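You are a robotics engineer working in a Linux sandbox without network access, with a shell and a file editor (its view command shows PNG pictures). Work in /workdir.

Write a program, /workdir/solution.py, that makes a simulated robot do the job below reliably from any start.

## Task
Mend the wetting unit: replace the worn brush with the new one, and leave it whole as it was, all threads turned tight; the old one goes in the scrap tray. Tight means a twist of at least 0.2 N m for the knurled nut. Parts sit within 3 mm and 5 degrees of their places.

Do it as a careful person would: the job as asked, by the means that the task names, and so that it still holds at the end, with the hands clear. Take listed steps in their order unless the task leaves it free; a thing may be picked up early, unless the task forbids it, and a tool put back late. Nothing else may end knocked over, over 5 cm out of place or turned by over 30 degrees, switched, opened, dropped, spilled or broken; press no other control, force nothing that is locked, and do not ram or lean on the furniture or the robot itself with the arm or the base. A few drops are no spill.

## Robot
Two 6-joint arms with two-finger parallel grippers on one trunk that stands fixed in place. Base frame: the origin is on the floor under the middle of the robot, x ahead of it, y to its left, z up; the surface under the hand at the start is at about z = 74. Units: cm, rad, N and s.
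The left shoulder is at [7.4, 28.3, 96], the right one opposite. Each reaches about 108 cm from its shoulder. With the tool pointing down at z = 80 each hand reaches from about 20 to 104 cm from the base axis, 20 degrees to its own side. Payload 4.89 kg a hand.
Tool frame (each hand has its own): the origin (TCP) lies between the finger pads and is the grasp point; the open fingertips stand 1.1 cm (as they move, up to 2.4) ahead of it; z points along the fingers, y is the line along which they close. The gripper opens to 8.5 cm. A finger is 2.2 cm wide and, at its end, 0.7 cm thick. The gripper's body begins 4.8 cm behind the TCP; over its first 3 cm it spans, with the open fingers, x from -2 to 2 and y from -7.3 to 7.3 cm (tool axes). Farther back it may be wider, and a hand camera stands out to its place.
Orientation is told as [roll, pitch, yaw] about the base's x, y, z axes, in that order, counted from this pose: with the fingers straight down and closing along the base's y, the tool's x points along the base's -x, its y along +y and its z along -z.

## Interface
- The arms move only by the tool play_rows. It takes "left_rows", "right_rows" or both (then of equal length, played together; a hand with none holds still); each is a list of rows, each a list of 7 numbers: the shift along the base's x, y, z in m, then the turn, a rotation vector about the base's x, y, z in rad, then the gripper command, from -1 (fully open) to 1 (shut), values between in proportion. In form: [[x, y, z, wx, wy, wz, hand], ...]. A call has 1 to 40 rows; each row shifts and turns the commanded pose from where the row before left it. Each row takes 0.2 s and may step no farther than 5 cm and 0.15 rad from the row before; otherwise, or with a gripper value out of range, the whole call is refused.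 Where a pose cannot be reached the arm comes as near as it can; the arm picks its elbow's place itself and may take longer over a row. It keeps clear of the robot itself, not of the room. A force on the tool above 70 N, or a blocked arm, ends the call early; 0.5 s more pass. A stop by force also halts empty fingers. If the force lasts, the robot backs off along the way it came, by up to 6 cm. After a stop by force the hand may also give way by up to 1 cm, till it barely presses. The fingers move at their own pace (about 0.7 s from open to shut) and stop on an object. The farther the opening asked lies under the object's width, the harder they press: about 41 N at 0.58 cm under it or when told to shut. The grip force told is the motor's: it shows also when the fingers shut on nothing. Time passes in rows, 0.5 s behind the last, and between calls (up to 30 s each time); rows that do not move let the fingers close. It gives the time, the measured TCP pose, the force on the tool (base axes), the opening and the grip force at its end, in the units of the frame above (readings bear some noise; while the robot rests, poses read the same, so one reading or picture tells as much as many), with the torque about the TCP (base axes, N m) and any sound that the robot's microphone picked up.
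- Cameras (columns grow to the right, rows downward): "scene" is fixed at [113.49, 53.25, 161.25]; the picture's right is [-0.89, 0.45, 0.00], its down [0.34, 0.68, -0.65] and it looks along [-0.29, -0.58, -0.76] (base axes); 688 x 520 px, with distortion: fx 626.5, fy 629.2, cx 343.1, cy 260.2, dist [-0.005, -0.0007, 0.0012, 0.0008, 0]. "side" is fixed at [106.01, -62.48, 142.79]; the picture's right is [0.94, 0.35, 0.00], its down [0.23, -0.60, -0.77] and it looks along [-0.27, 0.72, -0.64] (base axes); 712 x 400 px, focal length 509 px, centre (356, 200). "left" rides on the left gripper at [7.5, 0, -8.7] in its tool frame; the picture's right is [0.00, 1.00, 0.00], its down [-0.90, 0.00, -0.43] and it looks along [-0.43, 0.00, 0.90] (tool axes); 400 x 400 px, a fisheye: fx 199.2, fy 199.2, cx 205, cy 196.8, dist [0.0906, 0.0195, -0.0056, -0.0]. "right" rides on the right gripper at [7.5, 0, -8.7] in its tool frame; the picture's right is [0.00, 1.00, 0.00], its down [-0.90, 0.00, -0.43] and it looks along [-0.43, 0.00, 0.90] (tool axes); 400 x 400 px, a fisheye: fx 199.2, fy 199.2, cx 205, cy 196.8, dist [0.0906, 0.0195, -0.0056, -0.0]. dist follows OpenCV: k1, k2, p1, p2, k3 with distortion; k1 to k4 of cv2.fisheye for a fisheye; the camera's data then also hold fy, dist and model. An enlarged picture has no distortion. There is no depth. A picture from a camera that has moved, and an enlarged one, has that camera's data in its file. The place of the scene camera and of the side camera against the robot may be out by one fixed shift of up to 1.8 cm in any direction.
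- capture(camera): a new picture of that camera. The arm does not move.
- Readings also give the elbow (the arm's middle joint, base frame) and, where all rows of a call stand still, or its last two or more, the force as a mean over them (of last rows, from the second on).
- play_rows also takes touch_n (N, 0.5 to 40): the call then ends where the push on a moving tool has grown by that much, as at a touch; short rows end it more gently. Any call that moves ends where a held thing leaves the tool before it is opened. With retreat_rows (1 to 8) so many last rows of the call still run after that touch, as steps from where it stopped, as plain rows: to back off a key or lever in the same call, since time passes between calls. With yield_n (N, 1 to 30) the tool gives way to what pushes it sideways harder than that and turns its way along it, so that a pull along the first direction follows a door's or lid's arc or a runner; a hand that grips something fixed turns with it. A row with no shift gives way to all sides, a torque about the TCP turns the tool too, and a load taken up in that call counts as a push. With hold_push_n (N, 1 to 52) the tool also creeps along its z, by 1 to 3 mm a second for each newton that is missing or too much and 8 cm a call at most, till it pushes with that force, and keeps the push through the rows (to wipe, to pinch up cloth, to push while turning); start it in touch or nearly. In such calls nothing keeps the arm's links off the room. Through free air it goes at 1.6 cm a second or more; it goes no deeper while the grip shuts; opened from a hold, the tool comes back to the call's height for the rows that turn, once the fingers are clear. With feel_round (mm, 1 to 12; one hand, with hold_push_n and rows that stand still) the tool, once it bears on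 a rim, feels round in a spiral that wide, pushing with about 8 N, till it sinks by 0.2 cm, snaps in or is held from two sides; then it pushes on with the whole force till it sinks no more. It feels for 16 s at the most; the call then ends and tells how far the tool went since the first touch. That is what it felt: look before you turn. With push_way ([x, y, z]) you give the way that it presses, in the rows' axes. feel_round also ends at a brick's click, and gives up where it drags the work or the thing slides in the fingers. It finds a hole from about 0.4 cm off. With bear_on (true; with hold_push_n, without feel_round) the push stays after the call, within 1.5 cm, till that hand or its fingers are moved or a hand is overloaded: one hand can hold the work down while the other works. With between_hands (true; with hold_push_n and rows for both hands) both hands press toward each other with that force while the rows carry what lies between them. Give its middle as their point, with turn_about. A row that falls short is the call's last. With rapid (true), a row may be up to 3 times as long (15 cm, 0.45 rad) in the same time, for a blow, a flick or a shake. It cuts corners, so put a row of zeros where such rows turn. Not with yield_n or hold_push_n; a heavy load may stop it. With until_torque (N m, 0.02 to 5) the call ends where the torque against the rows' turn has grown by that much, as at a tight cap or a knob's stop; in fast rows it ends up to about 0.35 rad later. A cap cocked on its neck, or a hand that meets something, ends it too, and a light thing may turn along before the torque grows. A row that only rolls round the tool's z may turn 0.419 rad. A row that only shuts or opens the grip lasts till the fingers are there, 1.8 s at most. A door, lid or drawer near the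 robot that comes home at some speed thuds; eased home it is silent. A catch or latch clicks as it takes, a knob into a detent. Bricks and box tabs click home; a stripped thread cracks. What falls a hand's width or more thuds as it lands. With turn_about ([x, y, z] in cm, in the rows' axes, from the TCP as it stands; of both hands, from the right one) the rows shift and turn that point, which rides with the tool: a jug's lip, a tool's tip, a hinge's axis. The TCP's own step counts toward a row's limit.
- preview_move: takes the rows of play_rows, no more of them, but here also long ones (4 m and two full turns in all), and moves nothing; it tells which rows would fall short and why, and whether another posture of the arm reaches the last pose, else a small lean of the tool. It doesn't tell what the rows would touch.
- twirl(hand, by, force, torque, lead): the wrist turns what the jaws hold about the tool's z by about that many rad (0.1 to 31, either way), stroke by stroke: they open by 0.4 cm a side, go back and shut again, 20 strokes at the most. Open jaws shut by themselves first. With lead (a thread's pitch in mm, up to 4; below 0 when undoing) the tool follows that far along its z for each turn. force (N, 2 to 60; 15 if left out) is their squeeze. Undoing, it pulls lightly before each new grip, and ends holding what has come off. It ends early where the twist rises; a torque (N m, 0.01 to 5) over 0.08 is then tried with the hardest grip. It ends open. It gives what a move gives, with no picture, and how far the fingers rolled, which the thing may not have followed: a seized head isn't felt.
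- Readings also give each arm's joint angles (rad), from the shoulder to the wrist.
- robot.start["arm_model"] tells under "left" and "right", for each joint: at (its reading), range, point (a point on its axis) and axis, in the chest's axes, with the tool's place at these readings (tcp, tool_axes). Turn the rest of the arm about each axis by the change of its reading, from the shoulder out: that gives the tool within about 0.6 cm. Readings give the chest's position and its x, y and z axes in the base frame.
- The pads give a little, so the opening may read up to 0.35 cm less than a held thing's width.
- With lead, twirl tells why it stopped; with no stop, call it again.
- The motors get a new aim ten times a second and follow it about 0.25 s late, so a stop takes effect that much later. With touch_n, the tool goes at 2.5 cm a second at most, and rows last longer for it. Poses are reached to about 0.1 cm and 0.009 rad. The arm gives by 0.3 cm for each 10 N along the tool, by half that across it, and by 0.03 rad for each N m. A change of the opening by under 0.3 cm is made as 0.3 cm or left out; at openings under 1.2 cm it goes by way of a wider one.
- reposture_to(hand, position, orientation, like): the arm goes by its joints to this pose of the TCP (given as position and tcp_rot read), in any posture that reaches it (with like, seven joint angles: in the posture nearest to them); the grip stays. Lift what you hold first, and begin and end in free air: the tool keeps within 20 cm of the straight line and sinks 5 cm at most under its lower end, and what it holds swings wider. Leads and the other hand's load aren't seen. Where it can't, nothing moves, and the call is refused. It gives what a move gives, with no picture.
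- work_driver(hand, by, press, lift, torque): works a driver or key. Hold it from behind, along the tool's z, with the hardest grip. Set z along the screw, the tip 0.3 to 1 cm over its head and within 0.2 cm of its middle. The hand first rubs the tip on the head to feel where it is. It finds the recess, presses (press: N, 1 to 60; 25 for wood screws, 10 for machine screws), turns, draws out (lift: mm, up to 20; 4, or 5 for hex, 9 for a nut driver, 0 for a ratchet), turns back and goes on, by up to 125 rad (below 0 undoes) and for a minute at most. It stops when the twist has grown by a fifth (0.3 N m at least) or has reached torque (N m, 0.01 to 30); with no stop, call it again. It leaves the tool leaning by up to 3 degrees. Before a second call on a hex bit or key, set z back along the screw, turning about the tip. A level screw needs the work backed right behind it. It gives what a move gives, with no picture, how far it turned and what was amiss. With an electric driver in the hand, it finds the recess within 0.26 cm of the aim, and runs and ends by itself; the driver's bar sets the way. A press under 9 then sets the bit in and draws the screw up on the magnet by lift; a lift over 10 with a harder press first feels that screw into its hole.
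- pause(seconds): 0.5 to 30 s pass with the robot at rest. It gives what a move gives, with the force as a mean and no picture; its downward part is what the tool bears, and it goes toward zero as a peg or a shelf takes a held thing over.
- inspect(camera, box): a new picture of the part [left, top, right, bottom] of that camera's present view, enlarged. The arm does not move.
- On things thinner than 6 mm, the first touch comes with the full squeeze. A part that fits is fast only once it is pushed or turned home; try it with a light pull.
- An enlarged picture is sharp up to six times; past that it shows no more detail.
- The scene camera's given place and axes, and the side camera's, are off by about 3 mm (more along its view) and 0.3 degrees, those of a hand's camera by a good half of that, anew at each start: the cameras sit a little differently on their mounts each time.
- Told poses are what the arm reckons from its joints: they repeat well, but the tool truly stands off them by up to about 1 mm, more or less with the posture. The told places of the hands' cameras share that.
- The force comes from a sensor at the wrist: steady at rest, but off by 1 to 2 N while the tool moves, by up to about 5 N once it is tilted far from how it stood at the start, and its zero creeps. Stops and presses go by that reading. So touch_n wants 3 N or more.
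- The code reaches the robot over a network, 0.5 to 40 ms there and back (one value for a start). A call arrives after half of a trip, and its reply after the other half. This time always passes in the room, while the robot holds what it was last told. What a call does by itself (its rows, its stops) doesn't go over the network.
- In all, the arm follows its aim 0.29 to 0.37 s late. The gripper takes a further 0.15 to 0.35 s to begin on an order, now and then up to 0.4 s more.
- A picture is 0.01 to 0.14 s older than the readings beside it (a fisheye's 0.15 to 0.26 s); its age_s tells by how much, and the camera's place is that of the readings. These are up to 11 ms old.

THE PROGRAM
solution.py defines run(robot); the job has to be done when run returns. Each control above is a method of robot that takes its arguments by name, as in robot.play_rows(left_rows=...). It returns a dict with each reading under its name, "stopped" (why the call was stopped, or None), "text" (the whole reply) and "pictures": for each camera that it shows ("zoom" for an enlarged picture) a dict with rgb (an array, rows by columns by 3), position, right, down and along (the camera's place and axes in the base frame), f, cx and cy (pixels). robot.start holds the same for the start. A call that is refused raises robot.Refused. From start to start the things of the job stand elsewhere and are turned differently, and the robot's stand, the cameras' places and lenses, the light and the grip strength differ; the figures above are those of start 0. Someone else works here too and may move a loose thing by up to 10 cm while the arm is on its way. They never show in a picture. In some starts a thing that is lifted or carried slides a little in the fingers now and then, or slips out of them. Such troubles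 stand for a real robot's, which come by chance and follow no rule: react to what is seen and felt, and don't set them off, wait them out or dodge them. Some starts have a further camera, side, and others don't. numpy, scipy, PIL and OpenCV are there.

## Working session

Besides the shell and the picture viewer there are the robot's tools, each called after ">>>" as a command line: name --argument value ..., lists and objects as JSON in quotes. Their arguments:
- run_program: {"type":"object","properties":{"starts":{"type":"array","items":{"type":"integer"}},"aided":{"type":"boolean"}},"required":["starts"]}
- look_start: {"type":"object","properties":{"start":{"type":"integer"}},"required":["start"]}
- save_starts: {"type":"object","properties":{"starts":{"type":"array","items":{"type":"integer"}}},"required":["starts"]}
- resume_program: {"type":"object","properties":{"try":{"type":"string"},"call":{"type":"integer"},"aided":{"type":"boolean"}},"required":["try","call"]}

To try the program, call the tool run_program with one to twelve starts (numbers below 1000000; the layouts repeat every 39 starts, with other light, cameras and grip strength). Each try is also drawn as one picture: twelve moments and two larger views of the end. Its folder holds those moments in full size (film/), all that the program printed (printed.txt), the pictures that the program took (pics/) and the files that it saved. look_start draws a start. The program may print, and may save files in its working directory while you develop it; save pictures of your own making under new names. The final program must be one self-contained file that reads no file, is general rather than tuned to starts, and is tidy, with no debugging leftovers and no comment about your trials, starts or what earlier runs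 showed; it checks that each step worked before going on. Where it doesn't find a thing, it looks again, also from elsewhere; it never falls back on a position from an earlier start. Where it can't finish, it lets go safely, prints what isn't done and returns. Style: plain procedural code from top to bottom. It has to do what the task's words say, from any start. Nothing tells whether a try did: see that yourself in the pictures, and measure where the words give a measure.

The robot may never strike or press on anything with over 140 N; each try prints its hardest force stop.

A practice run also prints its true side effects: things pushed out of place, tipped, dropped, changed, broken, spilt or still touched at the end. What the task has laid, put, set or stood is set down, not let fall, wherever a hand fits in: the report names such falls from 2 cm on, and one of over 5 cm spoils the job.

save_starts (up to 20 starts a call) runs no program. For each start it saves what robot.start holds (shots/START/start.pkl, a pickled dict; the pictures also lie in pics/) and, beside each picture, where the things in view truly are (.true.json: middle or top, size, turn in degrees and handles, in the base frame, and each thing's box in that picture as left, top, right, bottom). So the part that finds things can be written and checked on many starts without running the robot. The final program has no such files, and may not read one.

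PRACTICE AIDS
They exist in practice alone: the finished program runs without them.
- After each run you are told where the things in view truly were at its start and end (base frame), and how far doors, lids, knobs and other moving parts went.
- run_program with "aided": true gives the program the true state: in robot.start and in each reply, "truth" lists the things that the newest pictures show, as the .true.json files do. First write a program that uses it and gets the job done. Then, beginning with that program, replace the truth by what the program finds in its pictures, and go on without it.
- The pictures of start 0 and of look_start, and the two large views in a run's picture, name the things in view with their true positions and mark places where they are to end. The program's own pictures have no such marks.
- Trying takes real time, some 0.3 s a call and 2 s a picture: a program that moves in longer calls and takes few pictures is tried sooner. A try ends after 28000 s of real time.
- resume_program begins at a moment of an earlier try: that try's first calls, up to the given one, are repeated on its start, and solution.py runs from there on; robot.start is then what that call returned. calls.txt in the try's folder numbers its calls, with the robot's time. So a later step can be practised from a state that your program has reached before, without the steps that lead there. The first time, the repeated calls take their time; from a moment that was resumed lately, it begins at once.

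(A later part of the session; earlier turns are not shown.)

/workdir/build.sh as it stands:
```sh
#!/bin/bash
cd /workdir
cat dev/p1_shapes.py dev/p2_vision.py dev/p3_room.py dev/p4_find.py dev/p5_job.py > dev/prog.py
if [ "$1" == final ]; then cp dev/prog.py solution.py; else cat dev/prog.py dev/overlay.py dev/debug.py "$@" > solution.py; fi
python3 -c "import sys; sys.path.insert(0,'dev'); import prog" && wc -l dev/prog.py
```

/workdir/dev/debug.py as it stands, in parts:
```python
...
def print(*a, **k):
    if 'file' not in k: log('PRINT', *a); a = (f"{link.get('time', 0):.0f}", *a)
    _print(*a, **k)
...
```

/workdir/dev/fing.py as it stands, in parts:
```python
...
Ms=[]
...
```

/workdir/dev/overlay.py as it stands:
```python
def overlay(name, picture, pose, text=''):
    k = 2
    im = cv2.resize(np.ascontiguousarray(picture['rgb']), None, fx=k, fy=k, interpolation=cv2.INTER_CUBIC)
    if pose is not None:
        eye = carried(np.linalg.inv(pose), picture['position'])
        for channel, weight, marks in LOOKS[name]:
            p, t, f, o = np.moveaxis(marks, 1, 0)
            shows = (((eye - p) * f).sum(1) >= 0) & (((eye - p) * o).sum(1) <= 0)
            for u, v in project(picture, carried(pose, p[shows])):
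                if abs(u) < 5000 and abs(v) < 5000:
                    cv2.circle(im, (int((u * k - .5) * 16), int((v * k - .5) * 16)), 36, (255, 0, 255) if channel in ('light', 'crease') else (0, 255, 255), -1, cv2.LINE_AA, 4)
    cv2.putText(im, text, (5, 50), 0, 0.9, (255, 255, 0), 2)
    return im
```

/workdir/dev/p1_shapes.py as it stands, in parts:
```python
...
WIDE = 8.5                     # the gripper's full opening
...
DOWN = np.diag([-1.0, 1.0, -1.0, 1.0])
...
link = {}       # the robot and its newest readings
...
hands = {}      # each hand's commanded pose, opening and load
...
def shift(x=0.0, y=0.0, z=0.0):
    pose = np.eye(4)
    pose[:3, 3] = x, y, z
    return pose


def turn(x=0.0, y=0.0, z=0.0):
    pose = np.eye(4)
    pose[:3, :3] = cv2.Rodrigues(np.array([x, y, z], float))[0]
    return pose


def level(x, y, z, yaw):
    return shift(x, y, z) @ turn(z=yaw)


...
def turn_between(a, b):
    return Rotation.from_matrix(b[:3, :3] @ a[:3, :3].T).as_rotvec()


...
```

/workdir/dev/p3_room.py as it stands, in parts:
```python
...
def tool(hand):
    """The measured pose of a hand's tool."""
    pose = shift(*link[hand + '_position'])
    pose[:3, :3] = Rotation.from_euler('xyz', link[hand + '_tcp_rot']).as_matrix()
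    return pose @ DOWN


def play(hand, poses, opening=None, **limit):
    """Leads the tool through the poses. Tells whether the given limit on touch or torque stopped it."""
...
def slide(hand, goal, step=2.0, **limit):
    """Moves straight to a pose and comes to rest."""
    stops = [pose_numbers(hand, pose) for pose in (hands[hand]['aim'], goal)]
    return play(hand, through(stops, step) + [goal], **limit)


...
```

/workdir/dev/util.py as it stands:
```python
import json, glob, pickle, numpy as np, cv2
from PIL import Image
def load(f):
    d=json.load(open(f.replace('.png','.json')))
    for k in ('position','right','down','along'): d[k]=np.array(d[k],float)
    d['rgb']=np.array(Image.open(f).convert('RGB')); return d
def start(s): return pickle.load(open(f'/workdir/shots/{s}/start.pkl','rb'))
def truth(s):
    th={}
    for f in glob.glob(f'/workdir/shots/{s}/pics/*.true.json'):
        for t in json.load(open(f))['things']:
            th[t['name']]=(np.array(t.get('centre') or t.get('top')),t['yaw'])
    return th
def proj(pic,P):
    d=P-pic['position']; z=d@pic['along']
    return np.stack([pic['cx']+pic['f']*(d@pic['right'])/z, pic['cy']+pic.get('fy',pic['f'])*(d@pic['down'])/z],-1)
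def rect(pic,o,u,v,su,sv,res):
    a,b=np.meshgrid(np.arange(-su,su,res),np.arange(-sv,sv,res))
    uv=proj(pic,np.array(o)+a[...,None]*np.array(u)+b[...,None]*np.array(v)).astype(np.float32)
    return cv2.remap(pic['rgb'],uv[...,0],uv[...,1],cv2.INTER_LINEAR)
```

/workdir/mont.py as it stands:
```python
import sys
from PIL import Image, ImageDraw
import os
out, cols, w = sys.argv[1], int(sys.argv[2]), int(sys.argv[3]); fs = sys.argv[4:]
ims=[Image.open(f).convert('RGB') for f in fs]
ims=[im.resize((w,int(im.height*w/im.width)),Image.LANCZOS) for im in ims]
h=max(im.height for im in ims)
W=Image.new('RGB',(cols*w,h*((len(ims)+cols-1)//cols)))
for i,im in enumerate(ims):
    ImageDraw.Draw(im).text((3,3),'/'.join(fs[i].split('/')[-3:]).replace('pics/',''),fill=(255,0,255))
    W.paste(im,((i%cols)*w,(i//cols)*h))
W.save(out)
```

```bash
cd /workdir && ls runs/012_start0/pics/*.png | wc -l; ls -l --time-style=full-iso runs/012_start0/pics/*.png | awk '{print $7,$9}' | sed -n '1p;10p;20p;40p;60p;80p'; ls -l --time-style=full-iso runs/012_start0/fit0{01,10,11,16,17,33,55}.jpg runs/012_start0/film.png | awk '{print $7,$9}'; ls -ld --time-style=full-iso runs/00[78]*/film.png runs/009*/film.png | awk '{print $7,$9}'; tail -3 runs/008_start4/calls.txt | cut -c1-200; grep ' trim ' runs/012_start0/log.txt | head -14 | cut -c1-150; python3 -c "
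import pickle; print(pickle.load(open('dev/cal.pkl','rb')))"; sed -n 5,22p runs/012_start0/calls.txt | cut -c1-150; tail -22 runs/012_start0/log.txt | cut -c1-170
```

```text
90
00:00:00.000000000 runs/012_start0/pics/000_left.png
00:00:00.000000000 runs/012_start0/pics/011_left.png
00:00:00.000000000 runs/012_start0/pics/024_zoom.png
00:00:00.000000000 runs/012_start0/pics/314_scene.png
00:00:00.000000000 runs/012_start0/pics/428_scene.png
00:00:00.000000000 runs/012_start0/pics/703_zoom.png
00:00:00.000000000 runs/012_start0/film.png
01:05:37.416619686 runs/012_start0/fit001.jpg
01:06:22.728290976 runs/012_start0/fit010.jpg
01:11:22.980659386 runs/012_start0/fit011.jpg
01:12:24.875456066 runs/012_start0/fit016.jpg
01:16:32.690628369 runs/012_start0/fit017.jpg
01:19:15.049005021 runs/012_start0/fit033.jpg
01:21:43.749311202 runs/012_start0/fit055.jpg
00:00:00.000000000 runs/007_start0/film.png
00:00:00.000000000 runs/008_start10/film.png
00:00:00.000000000 runs/008_start11/film.png
00:00:00.000000000 runs/008_start15/film.png
00:00:00.000000000 runs/008_start17/film.png
00:00:00.000000000 runs/008_start18/film.png
00:00:00.000000000 runs/008_start4/film.png
00:00:00.000000000 runs/008_start46/film.png
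00:00:00.000000000 runs/008_start48/film.png
00:00:00.000000000 runs/008_start49/film.png
00:00:00.000000000 runs/008_start57/film.png
00:00:00.000000000 runs/008_start7/film.png
00:00:00.000000000 runs/008_start9/film.png
00:00:00.000000000 runs/009_start0/film.png
78 115.2 s play_rows
79 116.9 s play_rows
80 118.2 s play_rows
  42.9        trim right <79.11 -5.70 80.77 y-90.0 t0.0> err [-0.    0.03 -0.05] [-0.  -0.   0.1]
 242.9          trim right <79.16 -5.76 81.39 y-120.0 t0.0> err [-0.01  0.03 -0.02] [-0.36 -0.06  0.02]
 251.5          trim right <73.88 -12.50 77.74 y-120.0 t0.0> err [-0.01  0.02 -0.02] [-0.36 -0.06  0.02]
 278.7        trim left <79.14 5.80 80.77 y-90.0 t0.0> err [ 0.06 -0.03  0.03] [-0.11  0.   -0.3 ]
 461.2          trim left <79.15 5.76 81.39 y-120.0 t0.0> err [ 0.01  0.01 -0.01] [-0.14  0.21 -0.38]
 474.8          trim left <73.95 12.50 77.78 y-120.0 t0.0> err [-0.    0.01 -0.01] [-0.24 -0.19  0.02]
 498.1          trim left <79.10 -0.13 79.33 y89.8 t0.0> err [-0.01  0.03  0.  ] [-0.17 -0.29 -0.46]
 509.3          trim left <66.44 -0.06 77.12 y90.0 t0.0> err [-0.02  0.02 -0.02] [-0.23 -0.23 -0.1 ]
 530.5        trim left <79.09 0.19 77.91 y-89.4 t15.0> err [ 0.02  0.01 -0.03] [ 0.16 -0.11  0.34]
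 546.2        trim left <93.13 18.83 80.62 y-21.6 t15.0> err [ 0.02 -0.01  0.01] [ 0.01 -0.26  0.19]
 581.4        trim right <93.25 -18.49 77.07 y-131.0 t0.0> err [-0.09  0.09  0.22] [0.24 0.1  0.18]
 592.4        trim right <78.86 -0.37 81.33 y-90.0 t0.5> err [-0.    0.01 -0.04] [-0.34 -0.11 -0.01]
 607.4        trim right <78.97 -0.34 81.33 y-90.0 t0.5> err [-0.02 -0.02 -0.02] [-0.34 -0.11 -0.01]
 622.5        trim right <78.80 -0.28 81.33 y-90.0 t0.5> err [-0.03 -0.04  0.01] [ 0.35  0.11 -0.01]
{0: array([ 5.24706758e-02, -2.33204033e-01,  3.67796701e-01, -5.61590135e-05,
        1.03196335e-03,  2.37974987e-04,  5.31426313e-02, -1.81111583e-02,
        4.88726222e-03,  3.66785942e-07,  2.71069584e-04]), 6: array([ 2.42521751e-01, -3.22964550e-02,  5.06088653e-01, -4.62597831e-05,
       -3.26370533e-03,  3.02057533e-03, -5.62179037e-02,  3.56681445e-02,
        3.55498288e-03, -1.84397847e-06,  5.43018170e-04]), 9: array([-2.07589347e-01, -1.54460677e-01, -4.31327318e-01,  3.20458076e-03,
        1.90371893e-03,  1.45375359e-04, -1.22955125e-02,  6.86897275e-02,
       -4.33063102e-03, -4.08690829e-08, -1.74980376e-03]), 15: array([ 2.67955382e-02, -2.53807315e-01, -1.63850664e-01,  3.99656246e-03,
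        3.85548600e-03,  4.38179133e-03, -2.99023539e-02,  1.40896554e-02,
       -9.67852809e-04, -1.04972928e-06, -2.29697249e-03]), 47: array([-5.53656029e-02, -7.09806335e-02,  3.56098506e-01,  2.46070229e-03,
        6.96611394e-04, -3.32462772e-03,  8.41586808e-02,  1.54730919e-01,
        2.88312818e-03, -3.94697337e-08, -6.56692849e-04]), 51: array([ 9.61427136e-02,  7.55265323e-02, -7.94129380e-02,  5.37250559e-03,
        3.00543947e-03,  1.99929748e-04,  4.75502915e-02, -2.00768455e-02,
       -6.01012606e-04, -3.29808902e-06, -1.43768214e-03])}
5 7.3 s capture
6 7.3 s capture
7 7.3 s capture
8 7.4 s inspect
9 7.4 s inspect
10 7.7 s capture
11 7.7 s inspect
12 7.7 s inspect
13 8.0 s capture
14 8.0 s capture
15 8.1 s capture
16 8.1 s capture
17 15.5 s play_rows
18 15.6 s inspect
19 15.6 s inspect
20 18.7 s play_rows
21 18.7 s inspect
22 18.8 s inspect
1232.1      play screw_on left <79.04 5.80 80.86 y30.9 t0.2> F [-0.2, -0.1, -0.5] M [-0.03, -0.03, -0.04] w 2.69  the torque grew by the a 
1233.3      play screw_on left <79.04 5.80 80.86 y28.3 t0.2> F [-0.8, 1.3, 0.7] M [-0.01, 0.01, 0.17] w 2.65  
1234.6      play screw_on left <79.04 5.80 80.86 y25.5 t0.2> F [-1.6, 2.1, 0.1] M [-0.06, -0.04, 0.21] w 2.65  
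1235.8      play screw_on left <79.04 5.80 80.86 y22.8 t0.3> F [-0.1, -1.5, -0.2] M [0.04, -0.16, 0.12] w 2.65  
1237.1      play screw_on left <79.04 5.80 80.86 y20.0 t0.2> F [-1.7, 0.8, 0.3] M [-0.22, -0.1, 0.26] w 2.65  
1238.3      play screw_on left <79.04 5.80 80.85 y17.3 t0.2> F [-0.7, 0.6, -1.1] M [0.27, -0.14, 0.24] w 2.65  
1239.6      play screw_on left <79.04 5.79 80.85 y14.4 t0.2> F [-1.2, 0.0, -0.3] M [-0.31, -0.08, 0.37] w 2.69  
1243.1      fit#88 locate nut 2 0.78 <79.05 5.75 79.26 y90.0 t0.0> d [-0.06 -0.05  0.12] TRUE [79.0, 5.8, 78.9] y-116.0 t0
1243.1      PRINT nut 2 is tight at 0.38 N m
1245.3    fit#89 locate tray 0.68 <93.49 18.48 75.47 y-111.3 t0.0> d [-0.15  0.1  -0.  ] TRUE [93.2, 18.6, 75.5] y69.0 t0
1245.3    fit#90 locate worn brush 0.65 <93.57 18.66 75.27 y158.1 t0.0> d [-0.39  0.17  0.  ] TRUE [93.4, 18.8, 76.7] y158.0 t0
1253.2    fit#91 locate plate 0.53 <78.94 0.08 77.47 y89.8 t0.0> d [-0.04  0.15  0.  ] TRUE [79.0, 0.1, 77.5] y90.0 t0
1253.2    fit#92 locate nut 1 0.78 <78.93 -5.81 79.12 y90.0 t0.0> d [-0.03  0.05  0.  ] TRUE [79.0, -5.8, 78.9] y47.0 t0
1253.2    fit#93 locate nut 2 0.71 <78.90 5.71 79.26 y90.0 t0.0> d [-0.15 -0.03 -0.  ] TRUE [79.0, 5.8, 78.9] y-116.0 t0
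1253.2  PRINT Trouble: the last look shows something out of place
1253.2  mend
1261.2    fit#94 locate tray 0.69 <93.49 18.53 75.47 y-111.2 t0.0> d [-0.    0.05 -0.  ] TRUE [93.2, 18.6, 75.5] y69.0 t0
1261.2    fit#95 locate worn brush 0.66 <93.56 18.67 75.27 y158.0 t0.0> d [-0.01  0.02 -0.  ] TRUE [93.4, 18.8, 76.7] y158.0 t0
1263.7    fit#96 locate plate 0.52 <79.05 0.05 77.47 y89.9 t0.0> d [ 0.12 -0.03 -0.  ] TRUE [79.0, 0.1, 77.5] y90.0 t0
1263.7    fit#97 locate nut 1 0.79 <79.09 -5.87 79.12 y90.0 t0.0> d [ 0.16 -0.06 -0.  ] TRUE [79.0, -5.8, 78.9] y47.0 t0
1263.7    fit#98 locate nut 2 0.79 <79.06 5.81 79.26 y90.0 t0.0> d [ 0.15  0.09 -0.  ] TRUE [79.0, 5.8, 78.9] y-116.0 t0
1268.9  PRINT The wetting unit is mended.
```

```bash
cd /workdir && cat runs/012_start0/pics/008_zoom.json; echo; cat runs/012_start0/pics/007_right.json; echo; ls runs/011_start0/pics | head -30 | tr '\n' ' '; cat runs/011_start0/pics/012_zoom.json; echo; cat dev/fing.py | head -12;  python3 dev/fing2.py; python3 mont.py /tmp/m.png 1 1000 runs/012_start0/fit001.jpg
```

```text
000_left.json 000_left.png 000_right.json 000_right.png 000_scene.json 000_scene.png 000_side.json 000_side.png 004_left.json 004_left.png 005_zoom.json 005_zoom.png 006_zoom.json 006_zoom.png 011_right.json 011_right.png 012_zoom.json 012_zoom.png 013_zoom.json 013_zoom.png 014_scene.json 014_scene.png 015_side.json 015_side.png 020_zoom.json 020_zoom.png 021_zoom.json 021_zoom.png 025_zoom.json 025_zoom.png {"position": [47.63, -42.05, 120.77], "right": [-0.0001, 1.0, 0.0009], "down": [0.9027, -0.0004, 0.4305], "along": [0.4305, 0.0008, -0.9027], "f": 902.2, "cx": 630.7, "cy": -98.9, "age_s": 0.21}
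import sys,time; sys.path.insert(0,'/workdir/dev')
from util import *
exec(open('/workdir/dev/p1_shapes.py').read()+open('/workdir/dev/p2_vision.py').read())
cal=pickle.load(open('/workdir/dev/cal.pkl','rb'))
Ms=[]
for s in range(20):
    st=start(s)
    for h in ('left','right'):
        T=shift(*st[h+'_position']); T[:3,:3]=Rotation.from_euler('xyz',st[h+'_tcp_rot']).as_matrix(); T=T@DOWN
        p=st['pictures'][h]; C=shift(*p['position']); C[:3,:3]=axes_of(p).T; Ms.append(np.linalg.inv(T)@C)
M=np.mean(Ms,0); print(M.round(4), np.std(Ms,0).max())
ims=[]
[[ 4.0000e-04 -9.0270e-01 -4.3020e-01  7.5090e+00]
 [ 1.0000e+00  3.0000e-04  4.0000e-04 -1.0000e-03]
 [-2.0000e-04 -4.3020e-01  9.0280e-01 -8.7213e+00]
 [ 0.0000e+00  0.0000e+00  0.0000e+00  1.0000e+00]] 0.049335579086644
0 [ 4.924  0.84   1.192 -1.104]
6 [ 4.92   0.908  1.268 -1.104]
9 [ 4.936  0.884  1.212 -1.092]
15 [ 4.944  0.892  1.204 -1.06 ]
47 [ 4.928  0.92   1.268 -1.092]
51 [ 4.94   0.856  1.184 -1.08 ]
[ 4.932  0.883  1.221 -1.089]
0 [-0.009  0.016 -0.025] 0.48 [-0.01   0.011 -0.028] [-0.03  0.   -0.15] 0.49
6 [-0.014  0.014  0.04 ] 0.48 [-0.013  0.012  0.041] [ 0.01 -0.   -0.07] 0.48
9 [ 0.003  0.009 -0.002] 0.49 [ 0.003  0.004 -0.   ] [-0.11  0.   -0.1 ] 0.49
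15 [ 0.025  0.015 -0.002] 0.46 [ 0.024  0.011 -0.02 ] [ 0.14 -0.   -0.11] 0.49
47 [-0.003 -0.006  0.045] 0.49 [-0.003 -0.005  0.044] [-0.01 -0.    0.03] 0.49
51 [ 0.01  -0.001 -0.039] 0.49 [ 0.01   0.001 -0.039] [ 0.02 -0.    0.04] 0.49cat: runs/012_start0/pics/008_zoom.json: No such file or directory
cat: runs/012_start0/pics/007_right.json: No such file or directory
```

View /tmp/m.png

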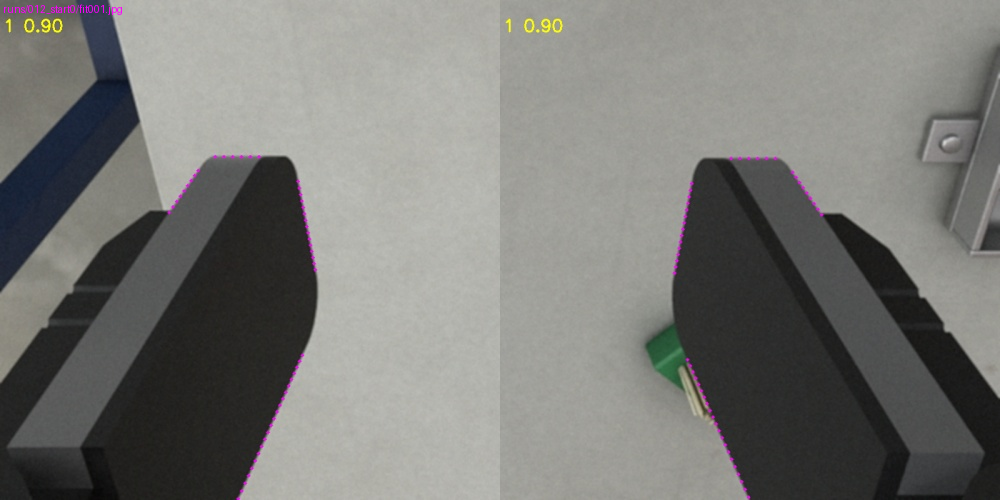

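```bash
cd /workdir && python3 - <<'E'
exec(open('/workdir/dev/fing.py').read().split('M=np.mean')[0])
M=np.mean(Ms,0)
for i,m in enumerate(Ms[:12]): print(i//2, (m-M)[:3,3].round(3), (turn_between(M,m)*1000).round(1))
print(np.std(Ms,0)[:3,3])
for f in sorted(glob.glob('runs/012_start0/pics/0[01]*.json'))[4:]: print(f[-14:], open(f).read()[:150])
E
cat dev/cal.py
```

```text
0 [-0.066 -0.029  0.006] [-0.8 -0.2 -0. ]
0 [-0.059 -0.099 -0.029] [-1.  -0.2  0.6]
1 [ 0.004  0.059 -0.014] [ 0.3  1.1 -1.3]
1 [-0.009  0.064 -0.029] [ 0.5  0.4 -2. ]
2 [-0.009  0.071  0.021] [-0.6  1.3  1. ]
2 [-0.077  0.071 -0.024] [-1.8  2.3  2. ]
3 [-0.049  0.031  0.011] [1.4 0.4 1.4]
3 [-0.079  0.001 -0.019] [ 0.9 -0.6  0.4]
4 [-0.049 -0.049  0.011] [-0.5 -2.  -1. ]
4 [-0.059 -0.059 -0.009] [-0.7 -1.9 -0.7]
5 [-0.039 -0.029  0.011] [ 0.6  0.1 -0.2]
5 [-0.049 -0.037 -0.019] [ 0.5 -0.   0.1]
[0.04916941 0.04933558 0.01795987]
006_scene.json {"position": [113.49, 53.25, 161.25], "right": [-0.8917, 0.4526, 0.0], "down": [0.3432, 0.6762, -0.652], "along": [-0.295, -0.5814, -0.7583], "f": 626
/007_side.json {"position": [106.01, -62.48, 142.79], "right": [0.9357, 0.3528, 0.0], "down": [0.225, -0.5966, -0.7704], "along": [-0.2718, 0.7208, -0.6376], "f": 50
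008_right.json {"position": [47.51, -42.08, 120.74], "right": [0.0002, 1.0, 0.0009], "down": [0.9026, -0.0005, 0.4303], "along": [0.4303, 0.0007, -0.9026], "f": 199.
/009_zoom.json {"position": [47.51, -42.08, 120.74], "right": [0.0002, 1.0, 0.0009], "down": [0.9027, -0.0006, 0.4303], "along": [0.4303, 0.0007, -0.9027], "f": 927.
/010_zoom.json {"position": [47.51, -42.08, 120.74], "right": [0.0002, 1.0, 0.0009], "down": [0.9027, -0.0006, 0.4303], "along": [0.4303, 0.0007, -0.9027], "f": 940.
/011_left.json {"position": [47.54, 42.01, 120.67], "right": [0.0001, 1.0, 0.0013], "down": [0.9018, -0.0006, 0.432], "along": [0.432, 0.0012, -0.9018], "f": 199.2, 
/012_zoom.json {"position": [47.54, 42.01, 120.67], "right": [0.0001, 1.0, 0.0013], "down": [0.9018, -0.0006, 0.432], "along": [0.432, 0.0012, -0.9018], "f": 923.5, 
/013_zoom.json {"position": [47.54, 42.01, 120.67], "right": [0.0001, 1.0, 0.0013], "down": [0.9018, -0.0006, 0.432], "along": [0.432, 0.0012, -0.9018], "f": 923.5, 
014_scene.json {"position": [113.49, 53.25, 161.25], "right": [-0.8917, 0.4526, 0.0], "down": [0.3432, 0.6762, -0.652], "along": [-0.295, -0.5814, -0.7583], "f": 626
/015_side.json {"position": [106.01, -62.48, 142.79], "right": [0.9357, 0.3528, 0.0], "down": [0.225, -0.5966, -0.7704], "along": [-0.2718, 0.7208, -0.6376], "f": 50
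016_right.json {"position": [47.51, -42.08, 120.74], "right": [0.0004, 1.0, 0.0009], "down": [0.9026, -0.0007, 0.4303], "along": [0.4303, 0.0006, -0.9026], "f": 199.
/017_left.json {"position": [47.54, 42.01, 120.67], "right": [-0.0, 1.0, 0.0012], "down": [0.9018, -0.0005, 0.432], "along": [0.432, 0.0012, -0.9018], "f": 199.2, "c
import sys,time; sys.path.insert(0,'/workdir/dev')
from util import *
from scipy.optimize import least_squares
exec(open('/workdir/dev/p1_shapes.py').read()+open('/workdir/dev/p2_vision.py').read())
U={0:(79,0),6:(79,-10),9:(69,-15),15:(69,-10),47:(74,0),51:(69,-10)}
out={}; profs=[]
for s,(x,y) in U.items():
    F=[load(f) for f in sorted(glob.glob(f'/workdir/runs/011_start{s}/pics/*.png')) if '000_' not in f]
    white=np.median(F[3]['rgb'][100:220,150:250].reshape(-1,3),0)
    obs=[]
    for i,p in enumerate(F[-8:]):
        p['white']=white; t=time.time()
        T,sc=refine('nut 1',[p],shift(x,y+5.8*(2*(i%2)-1),79.15),[.3,.3,.3,0,0,0],slack=.02)
        c=carried(T,[0,0,.55]); obs.append((axes_of(p),p['position'],axes_of(p)@(c-p['position']),i%2,sc))
        if i in (3,6):
            r=np.arange(0,1.5,.01); a=np.linspace(0,6.28,200)[:,None]
            uv=(project(p,c+np.stack([r*np.cos(a),r*np.sin(a),0*r*a],-1))-.5).astype(np.float32)
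            g=cv2.remap(balanced(p,.7)[...,0],uv[...,0],uv[...,1],1); profs.append(np.abs(np.gradient(g,axis=1)).mean(0))
    def res(v):
        o=[]
        for A,pos,c,k,_ in obs:
            n=np.array([x+v[6]+v[9]*(2*k-1),y+v[7]+5.8*(2*k-1),79.7+v[8]])
            q=Rotation.from_rotvec(v[3:6]).apply(A@(n-pos)-v[:3])
            o+=[*((q[:2]/q[2]-c[:2]/c[2])*q[2]/.01),(q[2]-c[2]*(1+v[10]))/.05]
        return np.r_[o,v[2]/.3,v[8]/.03+0,v[9]/.001]
    r=least_squares(res,np.zeros(11)); v=r.x
    print(s,'cam',v[:3].round(3),np.degrees(v[3:6]).round(2),'unit',v[6:10].round(3),'scale',v[10].round(4),'res',r.fun[:-3].reshape(-1,3).std(0).round(2),np.round([o[4] for o in obs],2),round(time.time()-t,2))
    out[s]=v
pr=np.mean(profs,0); print([(i/100,round(pr[i],3)) for i in range(1,149) if pr[i]>pr[i-1] and pr[i]>pr[i+1] and pr[i]>.015])
pickle.dump(out,open('/workdir/dev/cal.pkl','wb'))
```

```bash
cd /workdir && cat > solution.py <<'E'
import time
def run(robot):
    t0=time.time(); out=[time.strftime('%H:%M:%S')]
    def lap(n):
        nonlocal t0; out.append(f'{n} {time.time()-t0:.1f}'); t0=time.time()
    for i in range(10): robot.play_rows(right_rows=[[0,0,0.002,0,0,0,-1]])
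    lap('10calls/7s')
    robot.play_rows(right_rows=[[0,0,0.001,0,0,0.03,-1]]*40); robot.play_rows(right_rows=[[0,0,0.001,0,0,-0.03,-1]]*40); lap('2calls/17s')
    robot.capture(camera='scene'); lap('scene')
    robot.capture(camera='right'); lap('fish')
    for i in range(2): robot.inspect(camera='right',box=[100,100,200+i,200+i]); lap('zoom')
    print(*out)
E
uptime
```

```text
 01:35:54 up  1:46,  0 users,  load average: 0.16, 0.05, 0.01
```

>>> run_program --starts '[0,1,2,3,4,5]' --aided true

```text
start 0: the program ran to its end; ended at 27 s after 16 calls; force stops 0; side effects: none; picture: runs/013_start0/film.png
truly, at the start (base frame, cm): new brush middle [93.3, -18.3, 76.3], turned 49.0 degrees; clamp plate middle [79.0, 0.0, 77.5], turned 90.0 degrees; knurled nut middle [79.0, -5.8, 78.9], turned 90.0 degrees; knurled nut middle [79.0, 5.8, 78.9], turned 90.0 degrees; worn brush middle [79.0, 0.0, 77.5], turned 90.0 degrees; scrap tray top [93.2, 18.6, 74.4], turned 69.0 degrees; leaflet middle [49.7, -7.6, 87.3], turned 89.0 degrees; scrap tray middle [93.2, 18.6, 75.5], turned 69.0 degrees
truly, at the end (base frame, cm): new brush middle [93.3, -18.3, 76.3], turned 49.0 degrees; clamp plate middle [79.0, 0.0, 77.5], turned 90.0 degrees; knurled nut middle [79.0, -5.8, 78.9], turned 90.0 degrees; knurled nut middle [79.0, 5.8, 78.9], turned 90.0 degrees; worn brush middle [79.0, 0.0, 77.5], turned 90.0 degrees; scrap tray top [93.2, 18.6, 74.4], turned 69.0 degrees; leaflet middle [49.7, -7.6, 87.3], turned 89.0 degrees; scrap tray middle [93.2, 18.6, 75.5], turned 69.0 degrees
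01:38:58 10calls/7s 8.9 2calls/17s 14.9 scene 4.2 fish 2.0 zoom 1.6 zoom 1.4

start 1: the program ran to its end; ended at 26 s after 16 calls; force stops 0; side effects: none; picture: runs/013_start1/film.png
truly, at the start (base frame, cm): new brush middle [92.0, -34.1, 76.3], turned -102.0 degrees; clamp plate middle [89.0, -15.0, 77.5], turned 90.0 degrees; knurled nut middle [89.0, -20.8, 78.9], turned 90.0 degrees; knurled nut middle [89.0, -9.2, 78.9], turned 90.0 degrees; worn brush middle [89.0, -15.0, 77.5], turned 90.0 degrees; scrap tray top [104.0, 2.1, 74.4], turned 95.0 degrees; leaflet middle [66.6, -20.3, 87.3], turned 101.0 degrees
truly, at the end (base frame, cm): new brush middle [92.0, -34.1, 76.3], turned -102.0 degrees; clamp plate middle [89.0, -15.0, 77.5], turned 90.0 degrees; knurled nut middle [89.0, -20.8, 78.9], turned 90.0 degrees; knurled nut middle [89.0, -9.2, 78.9], turned 90.0 degrees; worn brush middle [89.0, -15.0, 77.5], turned 90.0 degrees; scrap tray top [104.0, 2.1, 74.4], turned 95.0 degrees; leaflet middle [66.6, -20.3, 87.3], turned 101.0 degrees
01:38:59 10calls/7s 8.6 2calls/17s 15.5 scene 2.8 fish 1.7 zoom 1.1 zoom 1.1

start 2: the program ran to its end; ended at 26 s after 16 calls; force stops 0; side effects: none; picture: runs/013_start2/film.png
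truly, at the start (base frame, cm): new brush middle [75.6, -23.0, 76.3], turned 117.0 degrees; clamp plate middle [84.0, 0.0, 77.5], turned 90.0 degrees; knurled nut middle [84.0, -5.8, 78.9], turned 90.0 degrees; knurled nut middle [84.0, 5.8, 78.9], turned 90.0 degrees; worn brush middle [84.0, 0.0, 77.5], turned 90.0 degrees; scrap tray top [76.8, 18.8, 74.4], turned 59.0 degrees; scrap tray middle [76.8, 18.8, 75.5], turned 59.0 degrees; leaflet middle [50.9, -5.6, 87.3], turned 79.0 degrees
truly, at the end (base frame, cm): new brush middle [75.6, -23.0, 76.3], turned 117.0 degrees; clamp plate middle [84.0, 0.0, 77.5], turned 90.0 degrees; knurled nut middle [84.0, -5.8, 78.9], turned 90.0 degrees; knurled nut middle [84.0, 5.8, 78.9], turned 90.0 degrees; worn brush middle [84.0, 0.0, 77.5], turned 90.0 degrees; scrap tray top [76.8, 18.8, 74.4], turned 59.0 degrees; scrap tray middle [76.8, 18.8, 75.5], turned 59.0 degrees; leaflet middle [50.9, -5.6, 87.3], turned 79.0 degrees
01:37:49 10calls/7s 11.7 2calls/17s 22.0 scene 5.9 fish 3.3 zoom 1.4 zoom 1.6

start 3: the program ran to its end; ended at 27 s after 16 calls; force stops 0; side effects: none; picture: runs/013_start3/film.png
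truly, at the start (base frame, cm): new brush middle [57.5, 0.8, 76.3], turned -134.0 degrees; clamp plate middle [69.0, -5.0, 77.5], turned 90.0 degrees; knurled nut middle [69.0, -10.8, 78.9], turned 90.0 degrees; knurled nut middle [69.0, 0.8, 78.9], turned 90.0 degrees; worn brush middle [69.0, -5.0, 77.5], turned 90.0 degrees; scrap tray top [79.8, 18.9, 74.4], turned 85.0 degrees; scrap tray middle [79.8, 18.9, 75.5], turned 85.0 degrees
truly, at the end (base frame, cm): new brush middle [57.5, 0.8, 76.3], turned -134.0 degrees; clamp plate middle [69.0, -5.0, 77.5], turned 90.0 degrees; knurled nut middle [69.0, -10.8, 78.9], turned 90.0 degrees; knurled nut middle [69.0, 0.8, 78.9], turned 90.0 degrees; worn brush middle [69.0, -5.0, 77.5], turned 90.0 degrees; scrap tray top [79.8, 18.9, 74.4], turned 85.0 degrees; scrap tray middle [79.8, 18.9, 75.5], turned 85.0 degrees
01:37:49 10calls/7s 12.3 2calls/17s 20.8 scene 4.0 fish 2.8 zoom 2.8 zoom 1.0

start 4: the program ran to its end; ended at 27 s after 16 calls; force stops 0; side effects: none; picture: runs/013_start4/film.png
truly, at the start (base frame, cm): new brush middle [82.2, -15.3, 76.3], turned 138.0 degrees; clamp plate middle [74.0, 0.0, 77.5], turned 90.0 degrees; knurled nut middle [74.0, -5.8, 78.9], turned 90.0 degrees; knurled nut middle [74.0, 5.8, 78.9], turned 90.0 degrees; worn brush middle [74.0, 0.0, 77.5], turned 90.0 degrees; scrap tray top [89.5, 18.8, 74.4], turned 100.0 degrees
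truly, at the end (base frame, cm): new brush middle [82.2, -15.3, 76.3], turned 138.0 degrees; clamp plate middle [74.0, 0.0, 77.5], turned 90.0 degrees; knurled nut middle [74.0, -5.8, 78.9], turned 90.0 degrees; knurled nut middle [74.0, 5.8, 78.9], turned 90.0 degrees; worn brush middle [74.0, 0.0, 77.5], turned 90.0 degrees; scrap tray top [89.5, 18.8, 74.4], turned 100.0 degrees
01:37:43 10calls/7s 10.8 2calls/17s 20.6 scene 3.6 fish 2.3 zoom 2.1 zoom 2.0

start 5: the program ran to its end; ended at 26 s after 16 calls; force stops 0; side effects: none; picture: runs/013_start5/film.png
truly, at the start (base frame, cm): new brush middle [65.4, -22.2, 76.3], turned -124.0 degrees; clamp plate middle [74.0, -10.0, 77.5], turned 90.0 degrees; knurled nut middle [74.0, -15.8, 78.9], turned 90.0 degrees; knurled nut middle [74.0, -4.2, 78.9], turned 90.0 degrees; worn brush middle [74.0, -10.0, 77.5], turned 90.0 degrees; scrap tray top [70.6, 12.1, 74.4], turned 70.0 degrees; leaflet middle [46.9, -0.5, 87.3], turned 95.0 degrees; scrap tray middle [70.6, 12.1, 75.5], turned 70.0 degrees
truly, at the end (base frame, cm): new brush middle [65.4, -22.2, 76.3], turned -124.0 degrees; clamp plate middle [74.0, -10.0, 77.5], turned 90.0 degrees; knurled nut middle [74.0, -15.8, 78.9], turned 90.0 degrees; knurled nut middle [74.0, -4.2, 78.9], turned 90.0 degrees; worn brush middle [74.0, -10.0, 77.5], turned 90.0 degrees; scrap tray top [70.6, 12.1, 74.4], turned 70.0 degrees; leaflet middle [46.9, -0.5, 87.3], turned 95.0 degrees; scrap tray middle [70.6, 12.1, 75.5], turned 70.0 degrees
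01:37:46 10calls/7s 11.4 2calls/17s 19.2 scene 4.1 fish 2.3 zoom 2.4 zoom 2.3
```

```bash
uptime
```

```text
 01:39:43 up  1:50,  0 users,  load average: 0.00, 0.02, 0.00
```

```bash
cd /workdir && awk '$1>709 && $1<1233' runs/012_start0/log.txt | cut -c1-160 | grep -v look_in_hand | sed 's/  */ /g' | head -70; grep -h -o 'stopped in row.*' runs/0{09,10}_start0/printed.txt runs/00[2-6]*/printed.txt | cut -c1-400 | sort | uniq | head -3
```

```text
 717.0 trim right <79.00 -0.17 83.17 y90.0 t0.0> err [-0.05 0.06 -0.06] [-0.11 0.11 0.01]
 728.4 play put right <78.98 -0.11 79.40 y90.0 t0.2> F [-0.6, -0.5, 1.7] M [0.15, -0.1, 0.0] w 4.79 the force on the tool ch 
 731.9 fit#60 locate plate 0.81 <78.97 -0.07 77.47 y89.9 t0.0> d [-0.02 0.03 -0. ] TRUE [79.0, 0.1, 77.5] y90.0 t0
 731.9 bring nut 1 [12] True
 731.9 best_carry nut 1 [12] <79.11 -5.70 79.74 y90.0 t0.0> right
 731.9 -> (right <0.00 0.00 1.65 y-30.0 t180.0> 2.72 <79.11 -5.70 79.74 y90.0 t0.0>) 
 731.9 pick right nut 1 <0.00 0.00 1.65 y-30.0 t180.0> 2.72
 739.1 fit#61 locate nut 1 0.77 <74.03 -12.57 75.12 y90.0 t0.0> d [ 0.01 0.01 -0. ] TRUE [73.9, -12.6, 74.8] y75.0 t0
 749.9 trim right <74.03 -12.57 76.77 y-120.0 t0.0> err [-0.04 0. 0.02] [ 0.03 -0.28 -0.09]
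 753.4 put right nut 1 <79.11 -5.70 79.74 y90.0 t0.0> [21]
 759.5 trim right <79.05 -5.54 83.18 y-120.0 t0.0> err [0.01 0.03 0.06] [-0.1 0.39 -0.09]
 765.0 play put right <79.10 -5.59 81.47 y-120.1 t0.3> F [0.3, -0.5, 0.6] M [-0.01, -0.08, 0.01] w 2.58 the force on the tool ch 
 768.5 fit#65 locate nut 1 0.83 <79.14 -5.81 79.74 y90.0 t0.0> d [ 0.03 -0.12 0. ] TRUE [79.0, -5.8, 79.5] y75.0 t0
 768.5 screw_on nut 1
 775.1 fit#66 locate nut 1 0.75 <79.01 -5.90 79.74 y90.0 t0.0> d [-0.13 -0.09 -0. ] TRUE [79.0, -5.8, 79.5] y75.0 t0
 785.9 trim right <79.01 -5.90 81.39 y90.0 t0.0> err [ 0.07 0.02 -0. ] [-0.29 0. -0.39]
 945.9 play screw_on right <78.99 -5.91 80.63 y81.1 t0.4> F [-0.8, 0.1, 2.3] M [0.03, 0.0, -0.07] w 2.58 the torque grew by the a 
 948.4 play screw_on right <78.97 -5.89 80.62 y75.8 t0.4> F [-1.9, 0.2, 1.8] M [-0.15, -0.03, 0.11] w 2.58 
 949.6 play screw_on right <78.97 -5.89 80.62 y72.9 t0.4> F [0.3, 0.4, 1.0] M [-0.04, 0.16, 0.15] w 2.58 
 950.9 play screw_on right <78.96 -5.89 80.62 y70.2 t0.3> F [-2.4, -0.5, 1.9] M [0.0, 0.02, 0.21] w 2.58 
 952.1 play screw_on right <78.96 -5.89 80.62 y67.4 t0.3> F [1.7, 0.1, 0.6] M [0.07, 0.07, 0.24] w 2.58 
 953.4 play screw_on right <78.95 -5.88 80.61 y64.7 t0.4> F [0.5, 0.4, 1.4] M [0.04, 0.18, 0.25] w 2.65 
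 954.6 play screw_on right <78.95 -5.88 80.60 y61.5 t0.4> F [0.9, -0.8, 0.9] M [0.22, 0.15, 0.24] w 2.65 
 955.9 play screw_on right <78.94 -5.89 80.60 y59.1 t0.4> F [-3.5, 0.8, 1.3] M [0.12, 0.11, 0.41] w 2.65 
 959.2 fit#67 locate nut 1 0.76 <78.96 -5.86 79.12 y90.0 t0.0> d [-0.05 0.04 -0.02] TRUE [79.0, -5.8, 78.9] y47.0 t0
 959.2 PRINT nut 1 is tight at 0.39 N m
 959.2 bring nut 2 [12] True
 959.2 best_carry nut 2 [12] <79.14 5.80 79.74 y90.0 t0.0> left
 959.2 -> (left <0.00 0.00 1.65 y-30.0 t180.0> 2.72 <79.14 5.80 79.74 y90.0 t0.0>) 
 959.2 pick left nut 2 <0.00 0.00 1.65 y-30.0 t180.0> 2.72
 967.2 fit#68 locate nut 2 0.11 <74.78 9.63 75.12 y90.0 t0.0> d [ 0.72 -2.8 0. ] TRUE [80.3, 15.6, 74.8] y-90.0 t0
 967.2 PRINT Trouble: the nut 2 is not where it should be
 969.4 mend
 969.4 find nut 2
 973.1 spot_from_near nut 2 left [80.43 15.66 75.17]
 983.0 fit#69 <genexpr> nut 2 0.81 <80.43 15.59 75.12 y63.6 t0.0> d [ 0.01 -0.01 0. ] TRUE [80.3, 15.6, 74.8] y-90.0 t0
 983.0 fit#70 <genexpr> nut 2 0.81 <80.43 15.59 75.12 y-26.4 t0.0> d [ 0. -0.02 0. ] TRUE [80.3, 15.6, 74.8] y-90.0 t0
 983.0 fit#71 <genexpr> nut 2 0.90 <80.47 15.61 74.90 y-33.8 t1.8> d [0. 0. 0.02] TRUE [80.3, 15.6, 74.8] y-90.0 t0
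 983.0 fit#72 <genexpr> nut 2 0.90 <80.47 15.62 74.88 y9.1 t1.6> d [-0. 0.01 -0.02] TRUE [80.3, 15.6, 74.8] y-90.0 t0
 983.0 -> True cpu 2.6
 983.0 bring nut 2 [12] True
 983.0 best_carry nut 2 [12] <79.14 5.80 79.74 y90.0 t0.0> left
 983.0 -> (left <0.00 0.00 1.65 y-120.0 t180.0> 2.72 <79.14 5.80 79.74 y-150.0 t0.0>) 
 983.0 pick left nut 2 <0.00 0.00 1.65 y-120.0 t180.0> 2.72
 990.5 fit#73 locate nut 2 0.81 <80.46 15.63 75.12 y-149.7 t0.0> d [0.03 0.04 0. ] TRUE [80.3, 15.6, 74.8] y-90.0 t0
 999.9 trim left <80.46 15.63 76.77 y-89.7 t0.0> err [-0.01 -0.03 -0.01] [-0.4 -0.12 -0.16]
1003.4 put left nut 2 <79.14 5.80 79.74 y-150.0 t0.0> [21]
1013.0 trim left <79.10 5.78 83.24 y-90.0 t0.0> err [0.1 0.04 0.07] [-0.4 -0.11 0.1 ]
1016.9 play put left <79.11 5.77 82.19 y-89.9 t0.4> F [-1.0, -0.3, -0.2] M [0.04, -0.02, 0.01] w 2.72 the force on the tool ch 
1021.3 trim left <79.20 5.84 83.24 y-90.0 t0.0> err [-0.02 0.02 0.1 ] [ 0.17 0.23 -0.41]
1025.2 play put left <79.15 5.85 82.28 y-90.4 t0.3> F [-0.5, -0.1, 0.4] M [-0.04, -0.06, 0.01] w 2.72 the force on the tool ch 
1028.1 trim left <78.97 5.83 83.24 y-90.0 t0.0> err [-0.01 0.03 -0.05] [0.23 0.23 0.1 ]
1031.9 play put left <78.96 5.80 82.18 y-89.9 t0.2> F [-0.8, -0.4, -1.1] M [0.07, -0.11, -0.01] w 2.72 the force on the tool ch 
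1036.3 trim left <79.12 5.72 83.24 y-90.0 t0.0> err [ 0. -0. -0.05] [-0.17 0.4 0.1 ]
1041.4 play put left <79.05 5.73 81.52 y-89.9 t0.4> F [-0.8, 0.1, 0.0] M [0.06, -0.08, 0.02] w 2.72 the force on the tool ch 
1044.9 fit#86 locate nut 2 0.76 <79.12 5.77 79.74 y-150.0 t0.0> d [-0.03 -0.03 0. ] TRUE [79.0, 5.8, 79.5] y-90.0 t0
1044.9 screw_on nut 2
1050.8 fit#87 locate nut 2 0.75 <79.11 5.80 79.74 y90.0 t0.0> d [-0.01 0.03 -0. ] TRUE [79.0, 5.8, 79.5] y-90.0 t0
1062.7 trim left <79.11 5.80 81.39 y90.0 t0.0> err [-0.07 -0.04 -0.05] [-0.29 0.29 0.18]
1190.8 play screw_on left <79.04 5.75 80.56 y-13.3 t0.2> F [-0.4, -0.4, 0.4] M [0.01, -0.15, -0.03] w 2.69 the torque grew by the a 
1232.1 play screw_on left <79.04 5.80 80.86 y30.9 t0.2> F [-0.2, -0.1, -0.5] M [-0.03, -0.03, -0.04] w 2.69 the torque grew by the a 
stopped in row 1 (right hand): the force on the tool passed its limit at 70 N (the readings are from after the stop); the commanded pose is now the measured one
stopped in row 3 (right hand): the torque grew by the amount asked; the commanded pose is now the measured one']
stopped in row 4 (right hand): the force on the tool changed by as much as was asked; the commanded pose now lies on the row's line, as far along as the tool got
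```

```bash
cd /workdir && cat > dev/x1.py <<'E'

def run(robot):
    import pickle
    link.update(robot.start, robot=robot)
    h='right'; hands[h]={'base':np.array([6,-42,96.]),'aim':tool(h),'opening':WIDE,'load':None}
    slide(h, shift(z=8)@tool(h),4); G=level(84,-10,95,-np.pi/2)@DOWN; slide(h,G,4)
    D=[]
    def rec(tag): D.append((tag,hands[h]['aim'].copy(),tool(h),np.array(link[h+'_joint angles'])))
    rec('0')
    for tag,f,n in (('tx',lambda k:shift(x=.03*k)@G,8),('ty',lambda k:shift(y=.03*k)@G,10),('wx',lambda k:G@shift(z=-24.2)@turn(x=.001*k)@shift(z=24.2),9),('wy',lambda k:G@shift(z=-24.2)@turn(y=.001*k)@shift(z=24.2),9),('yaw',lambda k:G@turn(z=.0015*k),8)):
        for k in [*range(n),*range(n-3,-1,-2)]:
            play(h,[f(k)]); rec(tag)
    pickle.dump(D,open('D.pkl','wb'))
    for nm,rows,kw in (('roll+.8',[[0,0,.008,0,0,.4,0]],{}),('roll+.2',[[0,0,.002,0,0,.4,0]],{}),('rapid',[[0,0,0,0,0,0,.15],[0,0,.008,0,0,-.44,.15],[0,0,-.008,0,0,-.44,.15]],{'rapid':True}),('grip',[[0,0,0,0,0,0,.4]],{}),('grip+roll',[[0,0,0,0,0,0,.15],[0,0,0,0,0,.4,.15]],{})):
        t=link['time']
        try: link.update(robot.play_rows(right_rows=rows,**kw)); print(nm,round(link['time']-t,1),link['right_grip_width'])
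        except robot.Refused as e: print(nm,str(e)[:150])
E
./build.sh dev/x1.py
```

```text
1244 dev/prog.py
```

>>> run_program --starts '[0]' --aided true

```text
start 0: the program ran to its end; ended at 63 s after 69 calls; force stops 0; side effects: none; picture: runs/014_start0/film.png
truly, at the start (base frame, cm): new brush middle [93.3, -18.3, 76.3], turned 49.0 degrees; clamp plate middle [79.0, 0.0, 77.5], turned 90.0 degrees; knurled nut middle [79.0, -5.8, 78.9], turned 90.0 degrees; knurled nut middle [79.0, 5.8, 78.9], turned 90.0 degrees; worn brush middle [79.0, 0.0, 77.5], turned 90.0 degrees; scrap tray top [93.2, 18.6, 74.4], turned 69.0 degrees; leaflet middle [49.7, -7.6, 87.3], turned 89.0 degrees; scrap tray middle [93.2, 18.6, 75.5], turned 69.0 degrees
truly, at the end (base frame, cm): new brush middle [93.3, -18.3, 76.3], turned 49.0 degrees; clamp plate middle [79.0, 0.0, 77.5], turned 90.0 degrees; knurled nut middle [79.0, -5.8, 78.9], turned 90.0 degrees; knurled nut middle [79.0, 5.8, 78.9], turned 90.0 degrees; worn brush middle [79.0, 0.0, 77.5], turned 90.0 degrees; scrap tray top [93.2, 18.6, 74.4], turned 69.0 degrees; leaflet middle [49.7, -7.6, 87.3], turned 89.0 degrees; scrap tray middle [93.2, 18.6, 75.5], turned 69.0 degrees
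58 roll+.8 row 1 steps farther than a row can; nothing moved
58 roll+.2 row 1 steps farther than a row can; nothing moved
60 rapid 2.3 3.6
61 grip 1.2 2.55
63 grip+roll 1.5 3.6
```

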